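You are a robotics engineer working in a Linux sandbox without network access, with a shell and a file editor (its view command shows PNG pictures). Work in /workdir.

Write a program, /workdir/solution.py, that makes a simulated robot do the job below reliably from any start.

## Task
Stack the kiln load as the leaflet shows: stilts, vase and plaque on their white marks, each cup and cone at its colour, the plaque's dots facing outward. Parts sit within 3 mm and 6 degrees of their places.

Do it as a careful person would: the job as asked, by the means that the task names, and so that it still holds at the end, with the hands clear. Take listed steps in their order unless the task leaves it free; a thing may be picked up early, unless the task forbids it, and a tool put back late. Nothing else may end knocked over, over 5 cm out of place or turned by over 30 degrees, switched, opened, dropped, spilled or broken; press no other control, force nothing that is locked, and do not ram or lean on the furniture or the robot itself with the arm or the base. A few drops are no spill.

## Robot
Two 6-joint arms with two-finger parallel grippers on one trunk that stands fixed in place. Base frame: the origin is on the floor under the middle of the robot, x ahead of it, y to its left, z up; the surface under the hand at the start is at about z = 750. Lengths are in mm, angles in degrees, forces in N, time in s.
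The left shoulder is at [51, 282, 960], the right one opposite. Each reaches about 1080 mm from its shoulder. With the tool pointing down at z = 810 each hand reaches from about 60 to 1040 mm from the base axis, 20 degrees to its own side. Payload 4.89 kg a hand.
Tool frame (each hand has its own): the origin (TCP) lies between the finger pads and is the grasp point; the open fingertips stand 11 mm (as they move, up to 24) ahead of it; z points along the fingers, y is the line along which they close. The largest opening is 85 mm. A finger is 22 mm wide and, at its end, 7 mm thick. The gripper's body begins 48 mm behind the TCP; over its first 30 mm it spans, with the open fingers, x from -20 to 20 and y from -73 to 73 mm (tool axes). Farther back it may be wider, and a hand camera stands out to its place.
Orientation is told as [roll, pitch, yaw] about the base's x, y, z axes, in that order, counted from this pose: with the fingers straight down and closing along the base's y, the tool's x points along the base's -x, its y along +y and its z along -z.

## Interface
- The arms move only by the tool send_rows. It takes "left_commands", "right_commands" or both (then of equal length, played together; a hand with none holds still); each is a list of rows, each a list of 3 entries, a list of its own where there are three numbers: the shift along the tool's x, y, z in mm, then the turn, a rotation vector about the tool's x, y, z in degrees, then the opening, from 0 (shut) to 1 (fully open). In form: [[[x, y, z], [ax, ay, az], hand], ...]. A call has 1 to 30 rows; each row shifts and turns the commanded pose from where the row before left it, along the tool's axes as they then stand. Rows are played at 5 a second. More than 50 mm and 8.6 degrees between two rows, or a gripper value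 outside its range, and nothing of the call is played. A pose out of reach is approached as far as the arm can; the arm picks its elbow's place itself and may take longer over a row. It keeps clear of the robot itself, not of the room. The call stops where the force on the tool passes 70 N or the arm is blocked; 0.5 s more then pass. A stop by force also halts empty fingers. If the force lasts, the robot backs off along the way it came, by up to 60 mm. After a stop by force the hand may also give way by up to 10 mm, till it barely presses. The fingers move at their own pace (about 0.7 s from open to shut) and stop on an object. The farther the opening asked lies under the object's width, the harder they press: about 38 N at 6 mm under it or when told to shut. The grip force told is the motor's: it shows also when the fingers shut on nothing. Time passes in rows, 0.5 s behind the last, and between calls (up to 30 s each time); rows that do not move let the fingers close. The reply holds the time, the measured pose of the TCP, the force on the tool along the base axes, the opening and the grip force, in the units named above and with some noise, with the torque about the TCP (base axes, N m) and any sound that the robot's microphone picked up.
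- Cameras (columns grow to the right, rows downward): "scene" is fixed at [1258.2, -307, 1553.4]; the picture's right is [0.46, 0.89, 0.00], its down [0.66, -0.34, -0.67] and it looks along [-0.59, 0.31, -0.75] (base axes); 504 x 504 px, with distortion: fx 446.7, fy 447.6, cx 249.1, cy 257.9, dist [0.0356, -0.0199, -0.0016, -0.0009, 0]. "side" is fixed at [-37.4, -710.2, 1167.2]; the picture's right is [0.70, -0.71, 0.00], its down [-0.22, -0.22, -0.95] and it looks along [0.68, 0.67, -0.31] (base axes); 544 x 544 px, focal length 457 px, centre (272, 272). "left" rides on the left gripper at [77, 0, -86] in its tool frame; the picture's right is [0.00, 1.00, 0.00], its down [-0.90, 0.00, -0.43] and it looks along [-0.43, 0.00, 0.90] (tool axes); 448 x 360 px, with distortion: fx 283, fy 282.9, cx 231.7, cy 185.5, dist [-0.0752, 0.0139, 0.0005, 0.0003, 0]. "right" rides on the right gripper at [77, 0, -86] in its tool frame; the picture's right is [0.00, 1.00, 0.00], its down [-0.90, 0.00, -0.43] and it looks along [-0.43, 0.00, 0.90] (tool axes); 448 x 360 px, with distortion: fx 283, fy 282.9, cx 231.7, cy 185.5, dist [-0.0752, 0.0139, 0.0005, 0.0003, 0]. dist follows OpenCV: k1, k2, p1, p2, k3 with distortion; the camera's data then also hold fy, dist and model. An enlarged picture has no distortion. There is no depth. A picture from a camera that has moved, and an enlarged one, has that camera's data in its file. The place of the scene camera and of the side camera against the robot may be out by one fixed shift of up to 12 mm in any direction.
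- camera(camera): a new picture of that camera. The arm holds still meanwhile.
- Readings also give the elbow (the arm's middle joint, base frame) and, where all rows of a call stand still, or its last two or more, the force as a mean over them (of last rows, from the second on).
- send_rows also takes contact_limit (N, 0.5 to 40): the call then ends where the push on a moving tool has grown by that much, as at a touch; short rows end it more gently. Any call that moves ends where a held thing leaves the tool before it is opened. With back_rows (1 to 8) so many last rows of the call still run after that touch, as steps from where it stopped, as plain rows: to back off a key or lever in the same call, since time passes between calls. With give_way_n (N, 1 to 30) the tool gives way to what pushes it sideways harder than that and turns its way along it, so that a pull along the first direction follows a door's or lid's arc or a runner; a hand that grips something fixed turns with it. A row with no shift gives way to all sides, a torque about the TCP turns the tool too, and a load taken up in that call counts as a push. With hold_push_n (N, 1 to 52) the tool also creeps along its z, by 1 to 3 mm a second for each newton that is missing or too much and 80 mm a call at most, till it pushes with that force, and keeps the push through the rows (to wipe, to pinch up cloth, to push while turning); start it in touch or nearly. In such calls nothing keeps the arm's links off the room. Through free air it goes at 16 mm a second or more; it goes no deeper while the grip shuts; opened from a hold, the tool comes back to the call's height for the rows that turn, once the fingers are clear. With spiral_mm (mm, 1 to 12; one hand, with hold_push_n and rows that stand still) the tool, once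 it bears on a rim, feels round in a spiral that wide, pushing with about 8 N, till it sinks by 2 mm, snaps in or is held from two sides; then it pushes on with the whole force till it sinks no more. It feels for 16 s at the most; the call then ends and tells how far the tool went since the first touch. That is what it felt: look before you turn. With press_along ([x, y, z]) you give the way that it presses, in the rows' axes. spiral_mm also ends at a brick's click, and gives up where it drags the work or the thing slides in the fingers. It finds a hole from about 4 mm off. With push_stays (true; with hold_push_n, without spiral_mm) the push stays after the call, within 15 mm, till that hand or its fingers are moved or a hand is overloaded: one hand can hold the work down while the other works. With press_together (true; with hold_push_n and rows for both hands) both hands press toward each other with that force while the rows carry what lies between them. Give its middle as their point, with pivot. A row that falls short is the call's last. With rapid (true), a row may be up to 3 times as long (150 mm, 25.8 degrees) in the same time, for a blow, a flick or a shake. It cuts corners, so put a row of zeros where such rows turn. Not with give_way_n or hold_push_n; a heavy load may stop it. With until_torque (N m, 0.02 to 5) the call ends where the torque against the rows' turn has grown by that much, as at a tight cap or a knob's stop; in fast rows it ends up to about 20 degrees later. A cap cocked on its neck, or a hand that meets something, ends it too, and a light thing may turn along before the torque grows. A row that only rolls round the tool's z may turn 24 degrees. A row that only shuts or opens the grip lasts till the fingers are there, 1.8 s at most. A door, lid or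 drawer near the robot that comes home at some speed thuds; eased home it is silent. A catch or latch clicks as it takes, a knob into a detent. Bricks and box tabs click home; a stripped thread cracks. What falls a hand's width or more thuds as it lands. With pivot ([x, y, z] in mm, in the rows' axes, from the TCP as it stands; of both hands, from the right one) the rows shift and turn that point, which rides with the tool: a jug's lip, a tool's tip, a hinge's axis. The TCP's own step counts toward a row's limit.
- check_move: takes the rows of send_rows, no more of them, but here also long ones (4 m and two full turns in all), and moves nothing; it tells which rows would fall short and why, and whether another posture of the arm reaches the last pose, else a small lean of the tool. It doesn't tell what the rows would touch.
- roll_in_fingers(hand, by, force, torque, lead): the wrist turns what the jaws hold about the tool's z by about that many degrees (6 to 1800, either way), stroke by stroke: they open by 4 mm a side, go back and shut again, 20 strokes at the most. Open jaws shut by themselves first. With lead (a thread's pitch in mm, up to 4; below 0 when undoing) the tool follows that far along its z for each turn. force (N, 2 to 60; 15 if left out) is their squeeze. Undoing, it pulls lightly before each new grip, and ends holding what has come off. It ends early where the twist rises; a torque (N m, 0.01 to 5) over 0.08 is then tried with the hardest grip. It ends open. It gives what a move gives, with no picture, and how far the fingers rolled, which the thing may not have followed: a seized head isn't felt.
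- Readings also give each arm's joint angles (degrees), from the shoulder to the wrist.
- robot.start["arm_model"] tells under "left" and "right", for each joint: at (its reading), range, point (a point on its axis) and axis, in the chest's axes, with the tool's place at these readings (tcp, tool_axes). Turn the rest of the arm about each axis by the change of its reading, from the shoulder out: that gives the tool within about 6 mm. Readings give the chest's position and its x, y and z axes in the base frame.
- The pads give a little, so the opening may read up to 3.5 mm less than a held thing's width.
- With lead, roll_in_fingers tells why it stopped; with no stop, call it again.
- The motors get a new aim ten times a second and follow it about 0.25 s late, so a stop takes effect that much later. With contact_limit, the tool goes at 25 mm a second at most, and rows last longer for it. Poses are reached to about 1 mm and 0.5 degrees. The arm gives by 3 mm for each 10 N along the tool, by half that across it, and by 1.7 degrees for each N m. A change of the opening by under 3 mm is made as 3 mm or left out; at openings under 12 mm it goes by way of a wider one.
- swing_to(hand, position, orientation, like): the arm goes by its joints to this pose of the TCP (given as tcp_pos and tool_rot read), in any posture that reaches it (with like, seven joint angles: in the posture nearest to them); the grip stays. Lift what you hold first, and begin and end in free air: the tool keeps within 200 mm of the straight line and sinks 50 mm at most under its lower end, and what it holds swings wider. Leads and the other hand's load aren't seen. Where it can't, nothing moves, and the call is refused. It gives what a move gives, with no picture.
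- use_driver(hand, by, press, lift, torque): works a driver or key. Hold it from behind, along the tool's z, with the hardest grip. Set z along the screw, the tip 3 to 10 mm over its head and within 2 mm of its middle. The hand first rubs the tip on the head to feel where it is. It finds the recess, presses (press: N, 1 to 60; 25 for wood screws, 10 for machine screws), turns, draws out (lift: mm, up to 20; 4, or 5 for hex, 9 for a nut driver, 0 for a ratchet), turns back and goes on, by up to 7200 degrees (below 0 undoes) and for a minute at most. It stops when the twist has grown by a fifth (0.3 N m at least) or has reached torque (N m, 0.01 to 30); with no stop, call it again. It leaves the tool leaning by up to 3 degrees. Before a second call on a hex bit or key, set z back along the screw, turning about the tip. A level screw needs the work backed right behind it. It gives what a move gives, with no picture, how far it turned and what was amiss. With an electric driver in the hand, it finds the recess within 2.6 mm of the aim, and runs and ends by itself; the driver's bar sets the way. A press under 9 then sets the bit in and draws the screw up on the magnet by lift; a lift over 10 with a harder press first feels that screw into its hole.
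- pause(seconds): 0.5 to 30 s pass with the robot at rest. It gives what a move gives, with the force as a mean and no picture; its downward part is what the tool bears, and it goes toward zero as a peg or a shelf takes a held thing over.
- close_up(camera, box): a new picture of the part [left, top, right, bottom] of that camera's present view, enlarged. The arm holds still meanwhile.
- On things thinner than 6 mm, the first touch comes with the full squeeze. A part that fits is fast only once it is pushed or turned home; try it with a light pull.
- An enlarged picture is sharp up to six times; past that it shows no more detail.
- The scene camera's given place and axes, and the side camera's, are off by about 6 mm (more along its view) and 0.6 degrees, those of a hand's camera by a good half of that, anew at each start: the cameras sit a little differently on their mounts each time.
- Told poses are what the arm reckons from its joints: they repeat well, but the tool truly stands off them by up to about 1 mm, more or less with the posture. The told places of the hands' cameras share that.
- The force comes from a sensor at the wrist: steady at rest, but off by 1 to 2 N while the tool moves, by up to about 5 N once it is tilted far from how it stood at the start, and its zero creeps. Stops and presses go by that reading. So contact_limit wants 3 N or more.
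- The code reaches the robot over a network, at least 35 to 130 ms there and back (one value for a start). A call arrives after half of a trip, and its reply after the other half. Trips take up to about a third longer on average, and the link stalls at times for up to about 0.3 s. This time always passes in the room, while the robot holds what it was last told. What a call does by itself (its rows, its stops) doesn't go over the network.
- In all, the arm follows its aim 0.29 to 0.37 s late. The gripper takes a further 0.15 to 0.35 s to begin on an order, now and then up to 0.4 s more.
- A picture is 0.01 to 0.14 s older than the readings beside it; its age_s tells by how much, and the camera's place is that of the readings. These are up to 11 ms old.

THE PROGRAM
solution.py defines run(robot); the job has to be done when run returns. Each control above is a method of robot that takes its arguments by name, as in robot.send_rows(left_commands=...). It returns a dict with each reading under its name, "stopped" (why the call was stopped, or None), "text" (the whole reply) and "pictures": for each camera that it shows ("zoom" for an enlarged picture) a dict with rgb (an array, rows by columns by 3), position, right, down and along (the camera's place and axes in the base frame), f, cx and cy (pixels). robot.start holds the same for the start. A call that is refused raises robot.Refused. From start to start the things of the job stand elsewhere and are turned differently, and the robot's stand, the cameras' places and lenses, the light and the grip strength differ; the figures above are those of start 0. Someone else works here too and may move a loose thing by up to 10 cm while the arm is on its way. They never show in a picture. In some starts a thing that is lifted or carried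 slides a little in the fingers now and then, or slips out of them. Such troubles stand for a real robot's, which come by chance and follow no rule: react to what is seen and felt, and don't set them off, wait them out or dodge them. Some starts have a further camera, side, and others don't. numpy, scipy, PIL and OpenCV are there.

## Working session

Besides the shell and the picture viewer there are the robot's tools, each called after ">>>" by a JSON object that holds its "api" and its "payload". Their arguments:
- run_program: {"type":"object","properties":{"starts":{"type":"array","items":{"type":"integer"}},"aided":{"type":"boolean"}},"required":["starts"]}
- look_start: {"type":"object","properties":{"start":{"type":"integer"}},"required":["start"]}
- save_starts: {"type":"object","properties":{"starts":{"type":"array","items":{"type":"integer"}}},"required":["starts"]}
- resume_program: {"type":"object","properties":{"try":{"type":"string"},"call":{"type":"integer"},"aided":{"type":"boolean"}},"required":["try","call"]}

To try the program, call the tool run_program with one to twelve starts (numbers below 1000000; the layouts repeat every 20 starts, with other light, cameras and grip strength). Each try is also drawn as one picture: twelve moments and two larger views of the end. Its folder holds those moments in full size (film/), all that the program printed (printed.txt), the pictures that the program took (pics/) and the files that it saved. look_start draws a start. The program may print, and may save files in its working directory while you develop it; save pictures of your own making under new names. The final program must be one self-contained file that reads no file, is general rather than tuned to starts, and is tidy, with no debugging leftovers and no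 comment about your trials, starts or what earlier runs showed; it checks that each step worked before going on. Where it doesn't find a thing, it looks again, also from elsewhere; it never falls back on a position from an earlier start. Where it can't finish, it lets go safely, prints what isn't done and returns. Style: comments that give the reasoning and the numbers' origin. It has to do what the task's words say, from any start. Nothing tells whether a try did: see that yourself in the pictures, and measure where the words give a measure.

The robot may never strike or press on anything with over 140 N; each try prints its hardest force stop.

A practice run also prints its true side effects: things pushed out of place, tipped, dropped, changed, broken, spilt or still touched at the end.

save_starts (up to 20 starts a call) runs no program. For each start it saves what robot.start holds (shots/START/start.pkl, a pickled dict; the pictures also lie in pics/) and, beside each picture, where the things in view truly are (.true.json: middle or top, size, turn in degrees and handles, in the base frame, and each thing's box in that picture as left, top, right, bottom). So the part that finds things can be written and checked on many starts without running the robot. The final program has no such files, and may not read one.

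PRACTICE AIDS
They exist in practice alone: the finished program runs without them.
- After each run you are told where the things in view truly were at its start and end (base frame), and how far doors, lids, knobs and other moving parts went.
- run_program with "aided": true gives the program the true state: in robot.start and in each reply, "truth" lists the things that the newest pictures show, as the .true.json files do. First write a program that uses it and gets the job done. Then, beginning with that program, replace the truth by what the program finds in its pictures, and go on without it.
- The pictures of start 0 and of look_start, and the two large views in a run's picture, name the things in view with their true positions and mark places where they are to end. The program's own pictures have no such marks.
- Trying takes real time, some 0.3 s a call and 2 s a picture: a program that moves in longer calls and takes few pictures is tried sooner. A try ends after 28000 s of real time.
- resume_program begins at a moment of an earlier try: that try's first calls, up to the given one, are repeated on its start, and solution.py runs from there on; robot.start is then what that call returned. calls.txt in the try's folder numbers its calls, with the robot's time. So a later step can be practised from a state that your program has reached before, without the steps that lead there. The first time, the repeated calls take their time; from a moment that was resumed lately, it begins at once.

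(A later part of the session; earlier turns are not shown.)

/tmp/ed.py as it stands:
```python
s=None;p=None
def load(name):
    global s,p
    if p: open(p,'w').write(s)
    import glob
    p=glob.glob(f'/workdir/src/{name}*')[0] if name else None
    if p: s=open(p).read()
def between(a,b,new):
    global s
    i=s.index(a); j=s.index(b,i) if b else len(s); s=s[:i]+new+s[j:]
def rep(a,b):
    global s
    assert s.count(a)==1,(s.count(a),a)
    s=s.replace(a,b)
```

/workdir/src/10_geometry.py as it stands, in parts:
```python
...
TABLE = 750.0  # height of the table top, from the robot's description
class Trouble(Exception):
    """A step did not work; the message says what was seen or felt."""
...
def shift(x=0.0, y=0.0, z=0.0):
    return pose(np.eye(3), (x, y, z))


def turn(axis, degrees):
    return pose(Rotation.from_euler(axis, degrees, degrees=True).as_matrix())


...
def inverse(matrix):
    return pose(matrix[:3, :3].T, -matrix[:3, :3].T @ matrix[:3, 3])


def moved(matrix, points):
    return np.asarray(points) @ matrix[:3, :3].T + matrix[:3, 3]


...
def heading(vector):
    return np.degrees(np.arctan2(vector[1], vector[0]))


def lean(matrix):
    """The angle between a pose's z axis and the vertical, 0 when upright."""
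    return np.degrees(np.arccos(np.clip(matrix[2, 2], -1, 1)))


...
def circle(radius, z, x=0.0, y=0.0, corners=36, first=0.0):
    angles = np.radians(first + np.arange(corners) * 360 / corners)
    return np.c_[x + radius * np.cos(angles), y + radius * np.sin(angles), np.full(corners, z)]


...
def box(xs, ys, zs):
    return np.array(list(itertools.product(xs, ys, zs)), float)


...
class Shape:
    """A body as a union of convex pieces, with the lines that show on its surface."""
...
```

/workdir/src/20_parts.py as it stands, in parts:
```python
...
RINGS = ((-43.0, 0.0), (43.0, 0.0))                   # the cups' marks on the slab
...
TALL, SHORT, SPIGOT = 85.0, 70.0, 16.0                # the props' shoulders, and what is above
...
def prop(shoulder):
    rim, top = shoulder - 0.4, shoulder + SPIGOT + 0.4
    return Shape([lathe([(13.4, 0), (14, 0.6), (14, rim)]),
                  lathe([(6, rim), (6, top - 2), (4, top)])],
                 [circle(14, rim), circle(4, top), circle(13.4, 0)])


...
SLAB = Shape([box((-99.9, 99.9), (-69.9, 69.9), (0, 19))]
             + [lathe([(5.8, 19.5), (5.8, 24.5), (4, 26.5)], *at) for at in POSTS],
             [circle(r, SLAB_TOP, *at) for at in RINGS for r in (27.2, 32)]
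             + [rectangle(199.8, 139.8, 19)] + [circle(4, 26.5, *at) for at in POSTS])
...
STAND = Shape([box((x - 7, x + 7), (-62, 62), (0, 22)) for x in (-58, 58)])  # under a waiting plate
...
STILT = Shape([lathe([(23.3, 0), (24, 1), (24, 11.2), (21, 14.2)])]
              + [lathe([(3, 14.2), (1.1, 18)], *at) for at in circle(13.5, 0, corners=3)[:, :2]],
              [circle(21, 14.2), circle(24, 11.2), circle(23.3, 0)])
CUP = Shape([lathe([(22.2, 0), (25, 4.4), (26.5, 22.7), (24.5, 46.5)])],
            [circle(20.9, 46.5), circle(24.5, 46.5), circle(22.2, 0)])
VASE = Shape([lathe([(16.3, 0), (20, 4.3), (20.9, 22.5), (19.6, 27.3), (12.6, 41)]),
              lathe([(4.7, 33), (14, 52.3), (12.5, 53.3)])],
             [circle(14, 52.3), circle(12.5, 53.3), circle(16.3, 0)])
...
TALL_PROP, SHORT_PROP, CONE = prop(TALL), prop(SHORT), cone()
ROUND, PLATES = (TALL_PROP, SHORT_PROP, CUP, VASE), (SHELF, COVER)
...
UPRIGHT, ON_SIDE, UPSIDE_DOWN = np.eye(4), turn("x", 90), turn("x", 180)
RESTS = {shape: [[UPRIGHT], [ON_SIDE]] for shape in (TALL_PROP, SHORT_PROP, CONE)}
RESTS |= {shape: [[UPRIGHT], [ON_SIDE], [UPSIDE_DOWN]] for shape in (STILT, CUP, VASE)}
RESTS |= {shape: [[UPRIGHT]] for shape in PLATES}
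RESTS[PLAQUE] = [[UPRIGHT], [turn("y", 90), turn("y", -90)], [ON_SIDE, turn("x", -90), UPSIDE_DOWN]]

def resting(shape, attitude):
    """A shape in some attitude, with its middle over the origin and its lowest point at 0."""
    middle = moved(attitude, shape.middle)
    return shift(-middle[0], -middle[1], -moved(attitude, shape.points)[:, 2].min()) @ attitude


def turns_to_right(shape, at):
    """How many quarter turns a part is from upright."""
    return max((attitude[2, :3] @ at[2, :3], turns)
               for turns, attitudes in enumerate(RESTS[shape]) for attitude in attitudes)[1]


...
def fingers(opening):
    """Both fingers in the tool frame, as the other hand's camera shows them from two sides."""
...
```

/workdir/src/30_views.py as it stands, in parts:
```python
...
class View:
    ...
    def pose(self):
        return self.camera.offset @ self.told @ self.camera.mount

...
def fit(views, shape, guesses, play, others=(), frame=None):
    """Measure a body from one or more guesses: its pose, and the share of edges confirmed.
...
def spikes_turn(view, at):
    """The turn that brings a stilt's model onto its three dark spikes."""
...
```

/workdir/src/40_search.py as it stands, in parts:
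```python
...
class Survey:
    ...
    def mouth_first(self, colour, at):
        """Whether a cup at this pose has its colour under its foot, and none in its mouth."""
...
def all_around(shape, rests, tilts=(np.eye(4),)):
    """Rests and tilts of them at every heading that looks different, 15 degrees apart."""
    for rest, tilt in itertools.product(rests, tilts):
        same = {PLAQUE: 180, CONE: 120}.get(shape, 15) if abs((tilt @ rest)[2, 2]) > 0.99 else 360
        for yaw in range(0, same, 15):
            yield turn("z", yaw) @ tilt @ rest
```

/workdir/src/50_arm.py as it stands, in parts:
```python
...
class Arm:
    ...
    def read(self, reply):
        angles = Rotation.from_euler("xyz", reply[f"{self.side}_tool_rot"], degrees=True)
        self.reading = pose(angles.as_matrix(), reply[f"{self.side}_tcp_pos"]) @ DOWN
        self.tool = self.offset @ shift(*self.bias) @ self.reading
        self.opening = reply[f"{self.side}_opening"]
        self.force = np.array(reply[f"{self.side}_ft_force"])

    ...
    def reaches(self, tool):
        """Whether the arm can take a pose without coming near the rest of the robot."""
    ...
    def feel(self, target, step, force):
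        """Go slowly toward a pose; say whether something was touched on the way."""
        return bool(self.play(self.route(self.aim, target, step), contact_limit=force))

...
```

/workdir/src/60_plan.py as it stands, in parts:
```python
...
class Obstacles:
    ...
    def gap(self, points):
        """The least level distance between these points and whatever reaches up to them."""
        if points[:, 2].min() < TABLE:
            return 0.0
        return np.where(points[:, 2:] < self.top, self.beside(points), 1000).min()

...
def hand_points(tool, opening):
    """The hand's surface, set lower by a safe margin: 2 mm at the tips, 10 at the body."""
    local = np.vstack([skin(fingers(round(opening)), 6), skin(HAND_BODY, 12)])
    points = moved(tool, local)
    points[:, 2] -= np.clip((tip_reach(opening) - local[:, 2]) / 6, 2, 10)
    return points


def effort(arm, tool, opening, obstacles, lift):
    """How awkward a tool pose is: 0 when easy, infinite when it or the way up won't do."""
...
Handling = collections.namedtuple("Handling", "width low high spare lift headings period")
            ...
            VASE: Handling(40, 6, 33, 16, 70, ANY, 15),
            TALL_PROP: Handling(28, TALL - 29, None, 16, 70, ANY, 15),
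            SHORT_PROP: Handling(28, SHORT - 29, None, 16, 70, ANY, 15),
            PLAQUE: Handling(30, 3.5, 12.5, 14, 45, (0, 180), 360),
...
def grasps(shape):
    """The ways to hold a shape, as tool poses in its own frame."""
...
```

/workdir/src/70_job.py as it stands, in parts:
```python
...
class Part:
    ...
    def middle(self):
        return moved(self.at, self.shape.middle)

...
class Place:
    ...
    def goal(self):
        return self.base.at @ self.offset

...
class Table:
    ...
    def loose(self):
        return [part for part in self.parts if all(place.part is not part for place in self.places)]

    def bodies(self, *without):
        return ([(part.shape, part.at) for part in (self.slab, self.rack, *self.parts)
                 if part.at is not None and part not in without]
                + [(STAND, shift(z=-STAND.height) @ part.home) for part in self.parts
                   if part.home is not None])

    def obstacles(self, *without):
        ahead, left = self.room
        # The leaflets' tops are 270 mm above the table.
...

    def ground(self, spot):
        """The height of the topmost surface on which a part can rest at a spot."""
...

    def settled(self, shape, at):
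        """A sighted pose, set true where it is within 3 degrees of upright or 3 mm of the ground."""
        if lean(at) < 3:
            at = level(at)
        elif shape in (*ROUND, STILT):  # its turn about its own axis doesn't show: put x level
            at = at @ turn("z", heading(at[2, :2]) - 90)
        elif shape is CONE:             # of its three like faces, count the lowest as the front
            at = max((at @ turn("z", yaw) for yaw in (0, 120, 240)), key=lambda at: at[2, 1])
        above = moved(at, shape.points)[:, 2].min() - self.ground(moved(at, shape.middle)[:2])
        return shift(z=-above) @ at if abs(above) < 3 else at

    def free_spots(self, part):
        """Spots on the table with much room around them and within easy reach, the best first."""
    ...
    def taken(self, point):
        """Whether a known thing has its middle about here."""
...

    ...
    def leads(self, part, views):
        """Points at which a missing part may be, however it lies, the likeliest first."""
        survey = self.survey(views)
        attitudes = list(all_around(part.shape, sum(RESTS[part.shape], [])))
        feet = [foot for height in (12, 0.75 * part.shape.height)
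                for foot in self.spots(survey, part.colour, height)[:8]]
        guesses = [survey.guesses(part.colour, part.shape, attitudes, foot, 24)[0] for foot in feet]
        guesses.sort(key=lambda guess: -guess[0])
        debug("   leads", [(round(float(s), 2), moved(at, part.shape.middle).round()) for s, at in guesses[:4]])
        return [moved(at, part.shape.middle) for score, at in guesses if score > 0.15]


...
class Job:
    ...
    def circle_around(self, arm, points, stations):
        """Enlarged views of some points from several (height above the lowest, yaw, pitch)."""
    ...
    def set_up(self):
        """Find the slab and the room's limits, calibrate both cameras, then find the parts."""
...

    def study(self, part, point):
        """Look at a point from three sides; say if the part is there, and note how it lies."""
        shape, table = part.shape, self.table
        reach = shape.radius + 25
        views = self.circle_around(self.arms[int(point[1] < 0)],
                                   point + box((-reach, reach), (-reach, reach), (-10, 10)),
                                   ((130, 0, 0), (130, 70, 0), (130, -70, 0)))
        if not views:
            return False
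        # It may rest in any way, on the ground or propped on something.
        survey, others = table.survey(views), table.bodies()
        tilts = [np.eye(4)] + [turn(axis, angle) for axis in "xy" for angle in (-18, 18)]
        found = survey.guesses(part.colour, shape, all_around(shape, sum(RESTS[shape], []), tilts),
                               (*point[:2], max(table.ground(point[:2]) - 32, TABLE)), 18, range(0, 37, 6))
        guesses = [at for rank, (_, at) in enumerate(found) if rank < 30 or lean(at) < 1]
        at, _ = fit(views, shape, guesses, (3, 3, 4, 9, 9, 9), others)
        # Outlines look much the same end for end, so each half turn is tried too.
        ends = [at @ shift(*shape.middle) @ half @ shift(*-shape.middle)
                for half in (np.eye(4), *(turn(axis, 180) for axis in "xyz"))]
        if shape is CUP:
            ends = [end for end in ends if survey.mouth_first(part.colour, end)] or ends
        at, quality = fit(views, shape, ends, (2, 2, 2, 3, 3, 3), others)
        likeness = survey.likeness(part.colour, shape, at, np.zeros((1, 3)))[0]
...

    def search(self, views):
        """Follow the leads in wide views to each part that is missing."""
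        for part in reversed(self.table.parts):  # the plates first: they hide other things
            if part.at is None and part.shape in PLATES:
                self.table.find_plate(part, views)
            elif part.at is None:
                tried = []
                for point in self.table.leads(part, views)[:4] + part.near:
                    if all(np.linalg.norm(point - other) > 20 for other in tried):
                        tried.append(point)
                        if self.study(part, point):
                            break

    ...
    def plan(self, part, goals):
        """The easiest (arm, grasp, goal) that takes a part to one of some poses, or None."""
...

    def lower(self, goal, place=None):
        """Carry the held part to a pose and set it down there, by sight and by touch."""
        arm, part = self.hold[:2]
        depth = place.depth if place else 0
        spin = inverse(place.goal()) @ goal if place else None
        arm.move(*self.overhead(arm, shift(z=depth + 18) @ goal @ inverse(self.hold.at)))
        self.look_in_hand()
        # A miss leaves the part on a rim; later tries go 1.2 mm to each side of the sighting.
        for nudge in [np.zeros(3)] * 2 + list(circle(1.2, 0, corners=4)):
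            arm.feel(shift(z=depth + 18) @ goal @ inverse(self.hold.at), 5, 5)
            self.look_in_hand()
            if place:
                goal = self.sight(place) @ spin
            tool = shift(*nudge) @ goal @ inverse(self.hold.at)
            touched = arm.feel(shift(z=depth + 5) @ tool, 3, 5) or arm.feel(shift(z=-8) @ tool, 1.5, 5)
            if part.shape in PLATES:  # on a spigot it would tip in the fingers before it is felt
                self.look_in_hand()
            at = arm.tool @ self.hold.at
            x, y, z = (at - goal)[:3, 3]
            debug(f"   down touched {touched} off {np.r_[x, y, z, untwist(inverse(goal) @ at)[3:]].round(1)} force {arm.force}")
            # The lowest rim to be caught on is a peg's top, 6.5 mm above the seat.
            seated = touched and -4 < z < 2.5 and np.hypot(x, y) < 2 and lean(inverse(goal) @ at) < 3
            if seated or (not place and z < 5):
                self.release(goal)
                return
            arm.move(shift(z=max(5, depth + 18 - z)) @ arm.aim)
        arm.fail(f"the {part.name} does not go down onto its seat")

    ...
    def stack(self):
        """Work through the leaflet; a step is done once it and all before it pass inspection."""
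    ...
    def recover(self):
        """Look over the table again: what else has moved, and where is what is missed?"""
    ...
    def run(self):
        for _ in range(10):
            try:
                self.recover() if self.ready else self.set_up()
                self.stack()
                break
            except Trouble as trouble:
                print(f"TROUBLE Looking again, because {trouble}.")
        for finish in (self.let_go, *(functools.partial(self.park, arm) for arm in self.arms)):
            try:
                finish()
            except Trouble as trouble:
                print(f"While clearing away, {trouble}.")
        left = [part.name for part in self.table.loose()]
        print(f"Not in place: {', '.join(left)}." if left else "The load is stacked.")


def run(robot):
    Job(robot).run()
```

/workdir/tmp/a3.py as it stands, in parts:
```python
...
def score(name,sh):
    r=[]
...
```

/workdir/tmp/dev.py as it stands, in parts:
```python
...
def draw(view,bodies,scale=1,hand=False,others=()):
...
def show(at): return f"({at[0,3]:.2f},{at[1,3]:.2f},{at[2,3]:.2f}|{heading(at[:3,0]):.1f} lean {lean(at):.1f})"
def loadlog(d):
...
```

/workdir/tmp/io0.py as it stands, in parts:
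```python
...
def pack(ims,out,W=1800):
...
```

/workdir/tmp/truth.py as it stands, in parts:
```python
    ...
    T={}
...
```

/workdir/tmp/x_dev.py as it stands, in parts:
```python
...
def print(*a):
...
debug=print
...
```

```bash
cd /workdir/tmp && cat > st.py <<'EOF'
from dev import *
class FakeRobot:
    def __init__(s,n): s.start=pickle.load(open(f'/workdir/shots/{n%20}/start.pkl','rb'))
def job_from(bodies,n,room=(1000,700)):
    job=Job(FakeRobot(n)); T=job.table; T.room=room
    for name,at in bodies:
        sh=globals()[name] if isinstance(name,str) else name
        if sh is STAND: continue
        p=next(p for p in (T.slab,T.rack,*T.parts) if p.shape is sh and p.at is None); p.at=at
        if sh in PLATES and abs(at[2,3]-772)<3: p.home=at
    return job
EOF
cat > q1.py <<'EOF'
from st import *
V,c=loadlog('024_start13')
f=[v for v in V if v.e['n']==251][0].e['fits'][-1]
job=job_from(f['others']+[(f['shape'],f['at'])],13); T=job.table
for p in T.parts: print(p.name,show(p.at))
part=[p for p in T.parts if lean(p.at)>30][0]
print(part.at, turns_to_right(part.shape,part.at))
ob=T.obstacles(part)
for g in grasps(part.shape):
    tool=part.at@g.tool
    if 180-lean(tool)<40 and abs(tool[2,1])<0.1 and g.penalty<12:
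        print(round(180-lean(tool)),g.penalty,tool[:3,3],[(effort(a,tool,g.opening,ob,60),a.reaches(tool)) for a in job.arms],ob.gap(hand_points(tool,g.opening)),hand_points(tool,g.opening)[:,2].min())
print(job.plan(part,[spot@resting(part.shape,ON_SIDE) for spot in T.free_spots(part)]))
EOF
python3 q1.py
```

```text
stilt (649.57,42.41,770.00|30.7 lean 0.0)
stilt (650.16,-42.57,770.00|-89.5 lean 0.0)
tall prop (434.09,-57.98,750.00|0.0 lean 0.0)
tall prop (484.20,62.79,750.00|0.0 lean 0.0)
tall prop (699.52,10.18,793.54|107.5 lean 111.1)
short prop (639.97,-440.98,750.00|0.0 lean 0.0)
short prop (577.27,-291.04,750.00|0.0 lean 0.0)
short prop (510.66,7.53,750.00|0.0 lean 0.0)
pink cup (650.63,42.56,788.00|0.2 lean 0.0)
blue cup (650.71,-42.63,788.00|-44.9 lean 0.0)
yellow cone (818.54,-402.37,750.00|91.8 lean 0.0)
pink cone (660.14,-256.13,750.00|72.5 lean 0.0)
green cone (634.23,-341.96,754.00|38.5 lean 0.0)
vase (415.34,-246.04,750.00|0.0 lean 0.0)
plaque (548.24,-224.08,750.00|154.8 lean 0.0)
shelf (768.65,234.81,772.00|-82.8 lean 0.0)
cover (778.36,-238.41,772.00|-94.0 lean 0.0)
[[ -0.3    0.34   0.89 699.52]
 [  0.95   0.11   0.28  10.18]
 [  0.     0.93  -0.36 793.54]
 [  0.     0.     0.     1.  ]] 1
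31 0 [767.23  31.58 780.51] [(inf, True), (inf, np.False_)] 18.432114712162985 754.0682497490889
31 5 [768.92  32.11 785.1 ] [(inf, True), (inf, np.False_)] 24.6175536349093 758.6616765527476
21 0 [763.8   30.49 782.12] [(np.float64(6.3781595196059255), True), (inf, np.False_)] 17.465332449229194 755.7205491627294
21 5 [765.52  31.04 786.78] [(np.float64(6.53250908130991), True), (inf, np.False_)] 19.183998546215264 760.3848369789138
21 0 [763.8   30.49 782.12] [(np.float64(5.080726692192488), True), (inf, np.False_)] 17.465332449229194 755.7205491627294
21 5 [765.52  31.04 786.78] [(np.float64(5.233646112296447), True), (inf, np.False_)] 19.183998546215264 760.3848369789138
31 0 [767.23  31.58 780.51] [(inf, True), (inf, np.False_)] 18.432114712162985 754.0682497490889
31 5 [768.92  32.11 785.1 ] [(inf, True), (inf, np.False_)] 24.6175536349093 758.6616765527476
   plan left cost 6.0 lean 21 to 0 open 44
(<dev.Arm object at 0x7fe97bb23cb0>, Grasp(tool=array([[ 0.  ,  1.  , -0.  ,  0.  ],
       [ 0.  , -0.  , -1.  , 13.64],
       [-1.  ,  0.  , -0.  , 67.  ],
       [ 0.  ,  0.  ,  0.  ,  1.  ]]), width=28, opening=44, penalty=0, grounded=False), array([[  1. ,   0. ,   0. , 400. ],
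       [  0. ,   0. ,  -1. , 190.7],
       [  0. ,   1. ,   0. , 764. ],
       [  0. ,   0. ,   0. ,   1. ]]))
```

```bash
cd /workdir && cp -r src src_v3 && cat > /tmp/e1.py <<'EOF'
exec(open('/tmp/ed.py').read())
load('20')
rep("[circle(14, rim), circle(4, top), circle(13.4, 0)])","[circle(14, rim), circle(4, top), circle(13.4, 0), circle(7.8, 0)])")
rep('''RESTS = {shape: [[UPRIGHT], [ON_SIDE]] for shape in (TALL_PROP, SHORT_PROP, CONE)}
RESTS |= {shape: [[UPRIGHT], [ON_SIDE], [UPSIDE_DOWN]] for shape in (STILT, CUP, VASE)}
RESTS |= {shape: [[UPRIGHT]] for shape in PLATES}
''','''RESTS = {shape: [[UPRIGHT], [ON_SIDE], [UPSIDE_DOWN]] for shape in (*ROUND, STILT)}
RESTS |= {shape: [[UPRIGHT]] for shape in PLATES}
RESTS[CONE] = [[UPRIGHT], [ON_SIDE]]
''')
load('60')
rep("Handling(28, TALL - 29, None, 16","Handling(28, TALL - 29, 50, 16")
rep("Handling(28, SHORT - 29, None, 16","Handling(28, SHORT - 29, 45, 16")
rep('''        if points[:, 2].min() < TABLE:
            return 0.0''','''        if points[:, 2].min() < TABLE:
            return -np.inf''')
load('70')
between('''    def study(self, part, point):''','''    def search(self, views):''','''    def study(self, part, point):
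        """Look at a point from three sides; say if the part is there, and note how it lies."""
        reach = part.shape.radius + 25
        views = self.circle_around(self.arms[int(point[1] < 0)],
                                   point + box((-reach, reach), (-reach, reach), (-10, 10)),
                                   ((130, 0, 0), (130, 70, 0), (130, -70, 0)))
        for at in self.table.sightings(part, point, views) if views else ():
            if not self.table.taken(moved(at, part.shape.middle)):
                upright_stilt = part.shape is STILT and lean(at) < 3
                part.at = self.table.settled(part.shape,
                                             at @ spikes_turn(views[0], at) if upright_stilt else at)
                return True
        return False

''')
rep('''        return [moved(at, part.shape.middle) for score, at in guesses if score > 0.15]
''','''        rings = [place.goal()[:3, 3] for place in self.steps[0]
                 if part.shape is STILT and not place.part]
        return ([moved(at, part.shape.middle) for score, at in guesses[:4] if score > 0.15]
                + part.near + rings)

    def sightings(self, part, point, views):
        """The poses at which close views of a point show a part beyond doubt."""
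        shape, survey, others = part.shape, self.survey(views), self.bodies()
        # It may rest in any way, on the ground or propped on something.
        tilts = [np.eye(4)] + [turn(axis, angle) for axis in "xy" for angle in (-18, 18)]
        foot = *point[:2], max(self.ground(point[:2]) - 32, TABLE)
        found = survey.guesses(part.colour, shape, all_around(shape, sum(RESTS[shape], []), tilts),
                               foot, 18, range(0, 37, 6))
        guesses = [at for rank, (_, at) in enumerate(found) if rank < 30 or lean(at) < 1]
        at, _ = fit(views, shape, guesses, (3, 3, 4, 9, 9, 9), others)
        # Outlines look much the same end for end, so each half turn is tried too, about
        # the middle of the whole and about that of its main piece.
        ends = [at] + [at @ shift(z=z) @ turn(axis, 180) @ shift(z=-z) for axis in "xyz"
                       for z in {shape.middle[2], shape.pieces[0][:, 2].max() / 2}]
        if shape is CUP:
            ends = [end for end in ends if survey.mouth_first(part.colour, end)] or ends
        fits = [fit(views, shape, end, (2, 2, 2, 3, 3, 3), others) for end in ends]
        scores = [(quality, survey.likeness(part.colour, shape, at, np.zeros((1, 3)))[0], at)
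                  for at, quality in fits]
        quality, likeness, at = max(scores, key=lambda score: score[0] + score[1] / 2)
        debug(f"NOTE studied {part.name} q={quality:.2f} like {likeness:.2f} middle {moved(at, shape.middle)} lean {lean(at):.0f}")
        # Chance matches stay under 0.45 in both. Against a ground of the part's own colour
        # the likeness is low, and the edges have to be the clearer for it.
        if quality > 0.4 and likeness > 0.1 and quality + likeness / 2 > 0.75:
            yield at
        # On its white ring a stilt doesn't stand out at all; the bare ring scores about 0.3.
        for place in self.steps[0]:
            if shape is STILT and np.linalg.norm((place.goal()[:3, 3] - point)[:2]) < 30:
                at, quality = fit(views, STILT, place.goal(), (15, 15, 0, 0, 0, 0), others)
                debug(f"NOTE on ring q={quality:.2f} at {at[:3, 3]}")
                if quality > 0.5:
                    yield at
''')
rep("for point in self.table.leads(part, views)[:4] + part.near:","for point in self.table.leads(part, views):")
rep('''    def lower(self, goal, place=None):''','''    def holding_at(self, goal):
        """The tool pose that has the held part at a goal, as it now lies in the fingers."""
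        _, part, grasp, held = self.hold
        tool = goal @ inverse(held)
        # It was planned with room to spare; this allows for the margins in the hand's model.
        if self.table.obstacles(part).gap(hand_points(shift(z=5) @ tool, grasp.width)) < -2:
            raise Trouble(f"the {part.name} has swung too far in the fingers")
        return tool

    def lower(self, goal, place=None):''')
rep("arm.feel(shift(z=depth + 18) @ goal @ inverse(self.hold.at), 5, 5)","arm.feel(shift(z=depth + 18) @ self.holding_at(goal), 5, 5)")
rep("tool = shift(*nudge) @ goal @ inverse(self.hold.at)","tool = shift(*nudge) @ self.holding_at(goal)")
rep('''        for _ in range(10):
            try:
                self.recover() if self.ready else self.set_up()
                self.stack()
                break
            except Trouble as trouble:
                print(f"TROUBLE Looking again, because {trouble}.")
''','''        """Stack the load; give up after eight fresh looks that have brought it no further."""
        fewest, looks = len(self.table.parts), 0
        while looks < 8:
            try:
                self.recover() if self.ready else self.set_up()
                self.stack()
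                break
            except Trouble as trouble:
                print(f"TROUBLE Looking again, because {trouble}.")
            left = len(self.table.loose())
            fewest, looks = min(left, fewest), 1 if left < fewest else looks + 1
''')
load(None)
EOF
python3 /tmp/e1.py && cd tmp && cat > q2.py <<'EOF'
# usage: q2.py run partname n_last : redo a study
from st import *
def redo(run,items):
    V,c=loadlog(run)
    for name,n in items:
        vs=[v for v in V if v.tag=='circle_around' and n-5<=v.e['n']<=n][-3:]
        prev=[v for v in V if v.e['fits'] and v.e['n']<n]
        nxt=[v for v in V if v.e['fits'] and v.e['n']>n]
        f=(prev[-1] if prev else nxt[0]).e['fits'][-1]
        job=job_from([o for o in f['others'] if o[0] in('SLAB','SHELF','COVER','RACK')],int(run.split('start')[1])); T=job.table
        for pl,col in zip(T.cups,('pink','blue')): pl.colour=col
        part=[p for p in T.parts if p.name==name][0]
        # the point that the views face
        A=sum(np.eye(3)-np.outer(d,d) for d in [ray(v) for v in vs]); b=sum((np.eye(3)-np.outer(ray(v),ray(v)))@v.pose[:3,3] for v in vs)
        pt=np.linalg.solve(A,b); t0=time.time()
        key={'tall prop':'tall','short prop':'short'}.get(name,name.split()[0])
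        tr=min((t for t in vs[0].e['truth'] if key in t['name']),key=lambda t:np.linalg.norm(t['centre']-pt))
        print(run,n,'point',pt.round(),'true',tr['centre'],tr['yaw'],tr['tilt'])
        for at in T.sightings(part,pt,vs): print('   ->',moved(at,part.shape.middle),'axis',heading(at[:2,2]).round(),lean(at).round(),round(time.time()-t0,1))
def ray(v):
    d=v.pose[:3,:3]@np.r_[(v.size/2-v.centre)/v.f,1]; return d/np.linalg.norm(d)
if __name__=='__main__':
    redo('024_start19',[('tall prop',n) for n in (71,223,367,374,380,670,773,859,1083,761,1030)])
    redo('024_start16',[('stilt',n) for n in (136,188,246,304,480,123,239,409)])
    redo('024_start15',[('vase',n) for n in (347,369,443,464)]+[('yellow cone',571)])
EOF
python3 q2.py
```

```text
024_start19 71 point [970.  76. 765.] true [965.0, 74.0, 801.0] 104.0 0
NOTE studied tall prop q=0.80 like 0.19 middle [965.28  74.18 800.23] lean 0
   -> [965.28  74.18 800.23] axis -116.0 0.0 4.1
024_start19 223 point [747.  63. 769.] true [733.0, 65.0, 820.0] -45.0 0
NOTE studied tall prop q=0.83 like 0.67 middle [733.48  65.38 820.49] lean 0
   -> [733.48  65.38 820.49] axis 37.0 0.0 3.2
024_start19 367 point [518. 196. 713.] true [504.0, 195.0, 764.0] -34.0 90
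NOTE studied tall prop q=0.84 like 0.83 middle [504.55 195.25 764.36] lean 90
   -> [504.55 195.25 764.36] axis -125.0 90.0 3.6
024_start19 374 point [ 688. -108.  706.] true [673.0, -107.0, 764.0] -33.0 90
NOTE studied tall prop q=0.77 like 0.65 middle [ 673.46 -106.78  763.92] lean 90
   -> [ 673.46 -106.78  763.92] axis -123.0 90.0 3.5
024_start19 380 point [853. -71. 724.] true [841.0, -68.0, 784.0] 171.0 90
NOTE studied tall prop q=0.80 like 0.86 middle [841.72 -68.23 783.35] lean 90
   -> [841.72 -68.23 783.35] axis -99.0 90.0 3.3
024_start19 670 point [ 664. -132.  705.] true [648.0, -130.0, 764.0] -32.0 90
NOTE studied tall prop q=0.79 like 0.63 middle [ 648.7  -129.98  763.68] lean 90
   -> [ 648.7  -129.98  763.68] axis -122.0 90.0 3.6
024_start19 773 point [662. -60. 742.] true [640.0, -60.0, 800.0] -106.0 180
NOTE studied tall prop q=0.80 like 0.68 middle [640.23 -60.09 800.91] lean 180
   -> [640.23 -60.09 800.91] axis -163.0 180.0 3.5
024_start19 859 point [655. 140. 750.] true [640.0, 141.0, 800.0] -91.0 180Traceback (most recent call last):
  File "/workdir/tmp/q2.py", line 23, in <module>
    redo('024_start19',[('tall prop',n) for n in (71,223,367,374,380,670,773,859,1083,761,1030)])
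    ~~~~^^^^^^^^^^^^^^^^^^^^^^^^^^^^^^^^^^^^^^^^^^^^^^^^^^^^^^^^^^^^^^^^^^^^^^^^^^^^^^^^^^^^^^^^^
  File "/workdir/tmp/q2.py", line 19, in redo
    for at in T.sightings(part,pt,vs): print('   ->',moved(at,part.shape.middle),'axis',heading(at[:2,2]).round(),lean(at).round(),round(time.time()-t0,1))
              ~~~~~~~~~~~^^^^^^^^^^^^
  File "/workdir/src/70_job.py", line 212, in sightings
    shape, survey, others = part.shape, self.survey(views), self.bodies()
                                        ~~~~~~~~~~~^^^^^^^
  File "/workdir/src/70_job.py", line 142, in survey
    survey.explain(colour, moved(self.slab.at, circle(33, SLAB_TOP, *ring)))
                           ~~~~~^^^^^^^^^^^^^^^^^^^^^^^^^^^^^^^^^^^^^^^^^^^
  File "/workdir/src/10_geometry.py", line 51, in moved
    return np.asarray(points) @ matrix[:3, :3].T + matrix[:3, 3]
                                ~~~~~~^^^^^^^^
TypeError: 'NoneType' object is not subscriptable
```

```bash
cd /workdir/tmp && sed -i "s/for o in f\['others'\] if/for o in f['others']+[(f['shape'],f['at'])] if/" q2.py && cat > q3.py <<'EOF'
from st import *
V,c=loadlog('024_start19')
for n,xy in ((773,(640.2,-60.1)),(859,(640.4,141)),(951,(640,-59.8))):
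    vs=[v for v in V if v.tag=='circle_around' and n-5<=v.e['n']<=n][-3:]
    out=[]
    for r in (6.2,6.5,7,7.4,7.8,8.1,8.4):
        sh=Shape(TALL_PROP.pieces,TALL_PROP.lines[:3]+[circle(r,0)])
        a,q=fit(vs,sh,shift(*xy,851.4)@UPSIDE_DOWN,(2,2,2,3,3,0)); b,p=fit(vs,sh,shift(*xy,766.4),(2,2,2,3,3,0))
        out.append((r,round(q,2),round(p,2)))
    print(n,[tuple(map(float,o)) for o in out])
pack([draw(v,[(TALL_PROP,a)],1.3) for v in vs]+[draw(v,[(TALL_PROP,b)],1.3) for v in vs],'o.png')
EOF
python3 q3.py; python3 q2.py | tail -n +22
```

```text
773 [(6.2, 0.78, 0.77), (6.5, 0.77, 0.77), (7.0, 0.77, 0.77), (7.4, 0.78, 0.77), (7.8, 0.8, 0.77), (8.1, 0.81, 0.77), (8.4, 0.81, 0.77)]
859 [(6.2, 0.76, 0.76), (6.5, 0.76, 0.76), (7.0, 0.75, 0.76), (7.4, 0.76, 0.76), (7.8, 0.79, 0.76), (8.1, 0.8, 0.76), (8.4, 0.8, 0.76)]
951 [(6.2, 0.78, 0.76), (6.5, 0.78, 0.76), (7.0, 0.76, 0.76), (7.4, 0.77, 0.76), (7.8, 0.79, 0.76), (8.1, 0.8, 0.76), (8.4, 0.8, 0.76)]
024_start19 859 point [655. 140. 750.] true [640.0, 141.0, 800.0] -91.0 180
NOTE studied tall prop q=0.79 like 0.72 middle [640.52 140.97 801.17] lean 180
   -> [640.52 140.97 801.17] axis -163.0 180.0 3.3
024_start19 1083 point [640.  80. 712.] true [627.0, 81.0, 764.0] 160.0 90
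NOTE studied tall prop q=0.86 like 0.77 middle [627.82  81.52 764.28] lean 91
   -> [627.82  81.52 764.28] axis 70.0 91.0 3.3
024_start19 761 point [1031. -123.  742.] true [851.0, 0.0, 820.0] -123.0 0
NOTE studied tall prop q=0.34 like 0.17 middle [1043.64 -129.47  796.25] lean 163
024_start19 1030 point [1029. -252.  741.] true [851.0, 0.0, 820.0] -123.0 0
NOTE studied tall prop q=0.48 like 0.00 middle [1048.03 -238.11  839.76] lean 11
024_start16 136 point [805. -43. 763.] true [799.0, -43.0, 779.0] 149.0 0
NOTE studied stilt q=0.75 like -0.01 middle [798.34 -43.04 779.28] lean 0
NOTE on ring q=0.75 at [798.42 -43.02 770.  ]
   -> [798.42 -43.02 779.  ] axis 0.0 0.0 2.9
024_start16 188 point [804. -43. 763.] true [799.0, -43.0, 779.0] 149.0 0
NOTE studied stilt q=0.65 like -0.01 middle [793.09 -32.37 758.36] lean 30
NOTE on ring q=0.73 at [798.37 -42.95 770.  ]
   -> [798.37 -42.95 779.  ] axis 0.0 0.0 2.6
024_start16 246 point [805. -44. 763.] true [799.0, -43.0, 779.0] 149.0 0
NOTE studied stilt q=0.64 like -0.00 middle [794.16 -32.73 758.59] lean 27
NOTE on ring q=0.77 at [798.39 -43.15 770.  ]
   -> [798.39 -43.15 779.  ] axis 0.0 0.0 2.9
024_start16 304 point [805. -44. 763.] true [799.0, -43.0, 779.0] 149.0 0
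NOTE studied stilt q=0.66 like 0.00 middle [793.25 -32.53 758.34] lean 29
NOTE on ring q=0.73 at [798.44 -42.94 770.  ]
   -> [798.44 -42.94 779.  ] axis 0.0 0.0 3.0
024_start16 480 point [804. -44. 763.] true [799.0, -43.0, 779.0] 149.0 0
NOTE studied stilt q=0.34 like 0.01 middle [812.41 -35.37 768.66] lean 94
NOTE on ring q=0.71 at [798.31 -42.97 770.  ]
   -> [798.31 -42.97 779.  ] axis 0.0 0.0 3.2
024_start16 123 point [746. 344. 756.] true [800.0, 43.0, 779.0] 30.0 0
NOTE studied stilt q=0.45 like -0.09 middle [724.65 345.   789.83] lean 173
024_start16 239 point [614. 434. 762.] true [800.0, 43.0, 779.0] 30.0 0
NOTE studied stilt q=0.36 like 0.29 middle [605.2  429.1  791.82] lean 4
024_start16 409 point [614. 433. 762.] true [800.0, 43.0, 779.0] 30.0 0
NOTE studied stilt q=0.34 like 0.29 middle [604.55 428.91 792.34] lean 4
024_start15 347 point [ 442. -331.  754.] true [439.0, -331.0, 776.0] 143.0 180
NOTE studied vase q=0.68 like 0.79 middle [ 437.8  -330.14  775.92] lean 180
   -> [ 437.8  -330.14  775.92] axis 165.0 180.0 3.0
024_start15 369 point [546.   0. 752.] true [541.0, 0.0, 776.0] -172.0 180
NOTE studied vase q=0.61 like 1.00 middle [539.6    0.25 775.77] lean 180
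   -> [539.6    0.25 775.77] axis -128.0 180.0 3.0
024_start15 443 point [ 404. -177.  748.] true [400.0, -179.0, 769.0] 74.0 103
NOTE studied vase q=0.80 like 0.85 middle [ 399.29 -177.62  769.2 ] lean 103
   -> [ 399.29 -177.62  769.2 ] axis 152.0 103.0 2.8
024_start15 464 point [466. -80. 747.] true [462.0, -80.0, 770.0] 119.0 89
NOTE studied vase q=0.81 like 0.86 middle [460.37 -79.97 769.79] lean 89
   -> [460.37 -79.97 769.79] axis -150.0 89.0 2.9
024_start15 571 point [ 604. -236.  736.] true [603.0, -234.0, 754.0] -91.0 90
NOTE studied yellow cone q=0.91 like 0.54 middle [ 602.28 -235.02  756.55] lean 90
   -> [ 602.28 -235.02  756.55] axis -1.0 90.0 2.2
```

View /workdir/tmp/o.png

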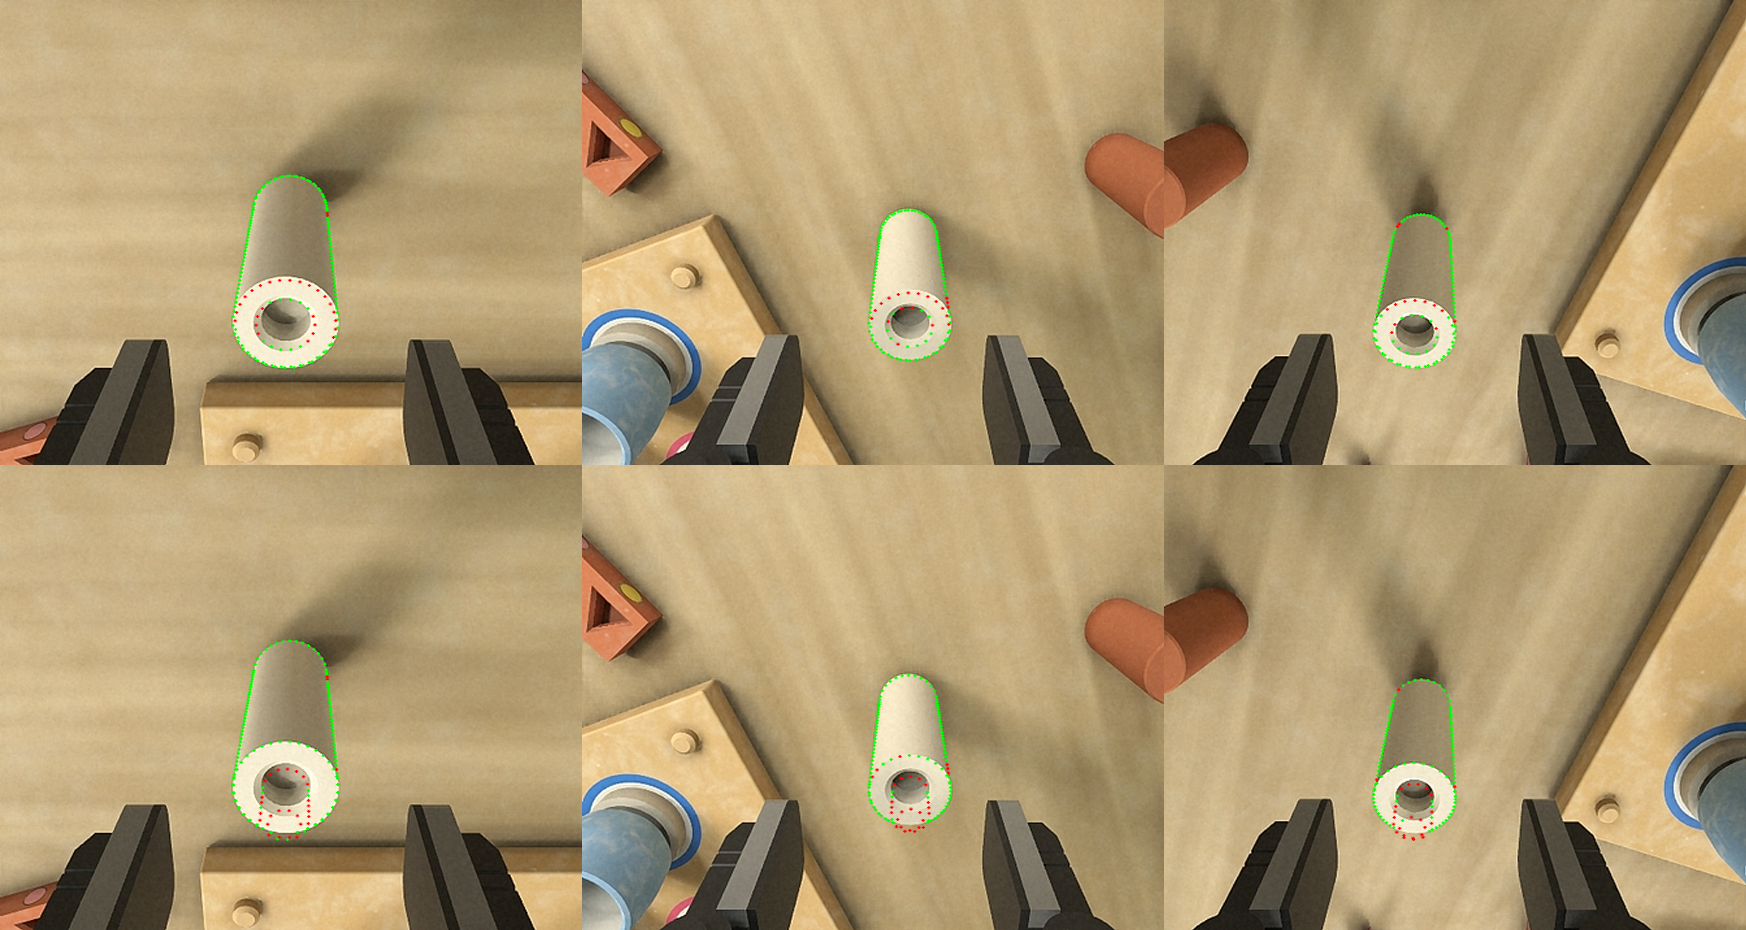

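```bash
cd /workdir && cat > /tmp/e2.py <<'EOF'
exec(open('/tmp/ed.py').read())
load('20')
rep("circle(13.4, 0), circle(7.8, 0)])","circle(14, 0.5), circle(8.2, 0)])")
load('70')
rep('''    def settled(self, shape, at):''','''    def clearance(self, shape, at):
        """How far a body's lowest point is above the ground under its middle."""
        return moved(at, shape.points)[:, 2].min() - self.ground(moved(at, shape.middle)[:2])

    def settled(self, shape, at):''')
rep('''        above = moved(at, shape.points)[:, 2].min() - self.ground(moved(at, shape.middle)[:2])
''','''        above = self.clearance(shape, at)
''')
rep('''        quality, likeness, at = max(scores, key=lambda score: score[0] + score[1] / 2)
''','''        # Of two that look alike, the one that rests on the ground is meant.
        quality, likeness, at = max(scores, key=lambda score: score[0] + score[1] / 2
                                    - abs(self.clearance(shape, score[2])) / 200)
''')
load(None)
EOF
python3 /tmp/e2.py && cd tmp && cat > q4.py <<'EOF'
from st import *
for run in ('024_start13','024_start16','024_start2','023_start9'):
    V,c=loadlog(run)
    f=[f for v in V for f in v.e['fits'] if f['shape']=='SLAB' and v.tag=='sight'][0] if run!='024_start16' else None
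    slab=[a for s,a in [v for v in V if v.e['fits']][-1].e['fits'][-1]['others'] if s=='SLAB'] if f is None else [f['at']]
    cs=[v for v in V if v.tag=='circle_around'][:6]
    print(run,[round(float(fit([cs[1],cs[3],cs[5]],STILT,slab[0]@shift(*r,20),(15,15,0,0,0,0),[(SLAB,slab[0])])[1]),2) for r in RINGS])
EOF
python3 q4.py; python3 q2.py | grep -v -- '->' | head -24
```

```text
024_start13 [0.26, 0.23]
024_start16 [0.25, 0.24]
024_start2 [0.26, 0.25]
023_start9 [0.24, 0.24]
024_start19 71 point [970.  76. 765.] true [965.0, 74.0, 801.0] 104.0 0
NOTE studied tall prop q=0.80 like 0.19 middle [965.27  74.17 800.23] lean 0
024_start19 223 point [747.  63. 769.] true [733.0, 65.0, 820.0] -45.0 0
NOTE studied tall prop q=0.84 like 0.68 middle [733.46  65.38 820.44] lean 0
024_start19 367 point [518. 196. 713.] true [504.0, 195.0, 764.0] -34.0 90
NOTE studied tall prop q=0.83 like 0.83 middle [504.6  195.31 764.35] lean 90
024_start19 374 point [ 688. -108.  706.] true [673.0, -107.0, 764.0] -33.0 90
NOTE studied tall prop q=0.75 like 0.65 middle [ 673.46 -106.78  763.93] lean 90
024_start19 380 point [853. -71. 724.] true [841.0, -68.0, 784.0] 171.0 90
NOTE studied tall prop q=0.79 like 0.87 middle [841.72 -68.16 783.42] lean 90
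024_start19 670 point [ 664. -132.  705.] true [648.0, -130.0, 764.0] -32.0 90
NOTE studied tall prop q=0.79 like 0.63 middle [ 648.7  -129.99  763.69] lean 90
024_start19 773 point [662. -60. 742.] true [640.0, -60.0, 800.0] -106.0 180
NOTE studied tall prop q=0.90 like 0.68 middle [640.23 -60.09 800.75] lean 180
024_start19 859 point [655. 140. 750.] true [640.0, 141.0, 800.0] -91.0 180
NOTE studied tall prop q=0.90 like 0.71 middle [640.52 140.97 801.05] lean 180
024_start19 1083 point [640.  80. 712.] true [627.0, 81.0, 764.0] 160.0 90
NOTE studied tall prop q=0.85 like 0.76 middle [627.74  81.39 764.38] lean 91
024_start19 761 point [1031. -123.  742.] true [851.0, 0.0, 820.0] -123.0 0
NOTE studied tall prop q=0.35 like 0.17 middle [1045.68 -127.63  799.73] lean 21
024_start19 1030 point [1029. -252.  741.] true [851.0, 0.0, 820.0] -123.0 0
NOTE studied tall prop q=0.48 like 0.00 middle [1046.57 -237.88  838.99] lean 13
024_start16 136 point [805. -43. 763.] true [799.0, -43.0, 779.0] 149.0 0
NOTE studied stilt q=0.75 like -0.01 middle [798.34 -43.04 779.28] lean 0
```

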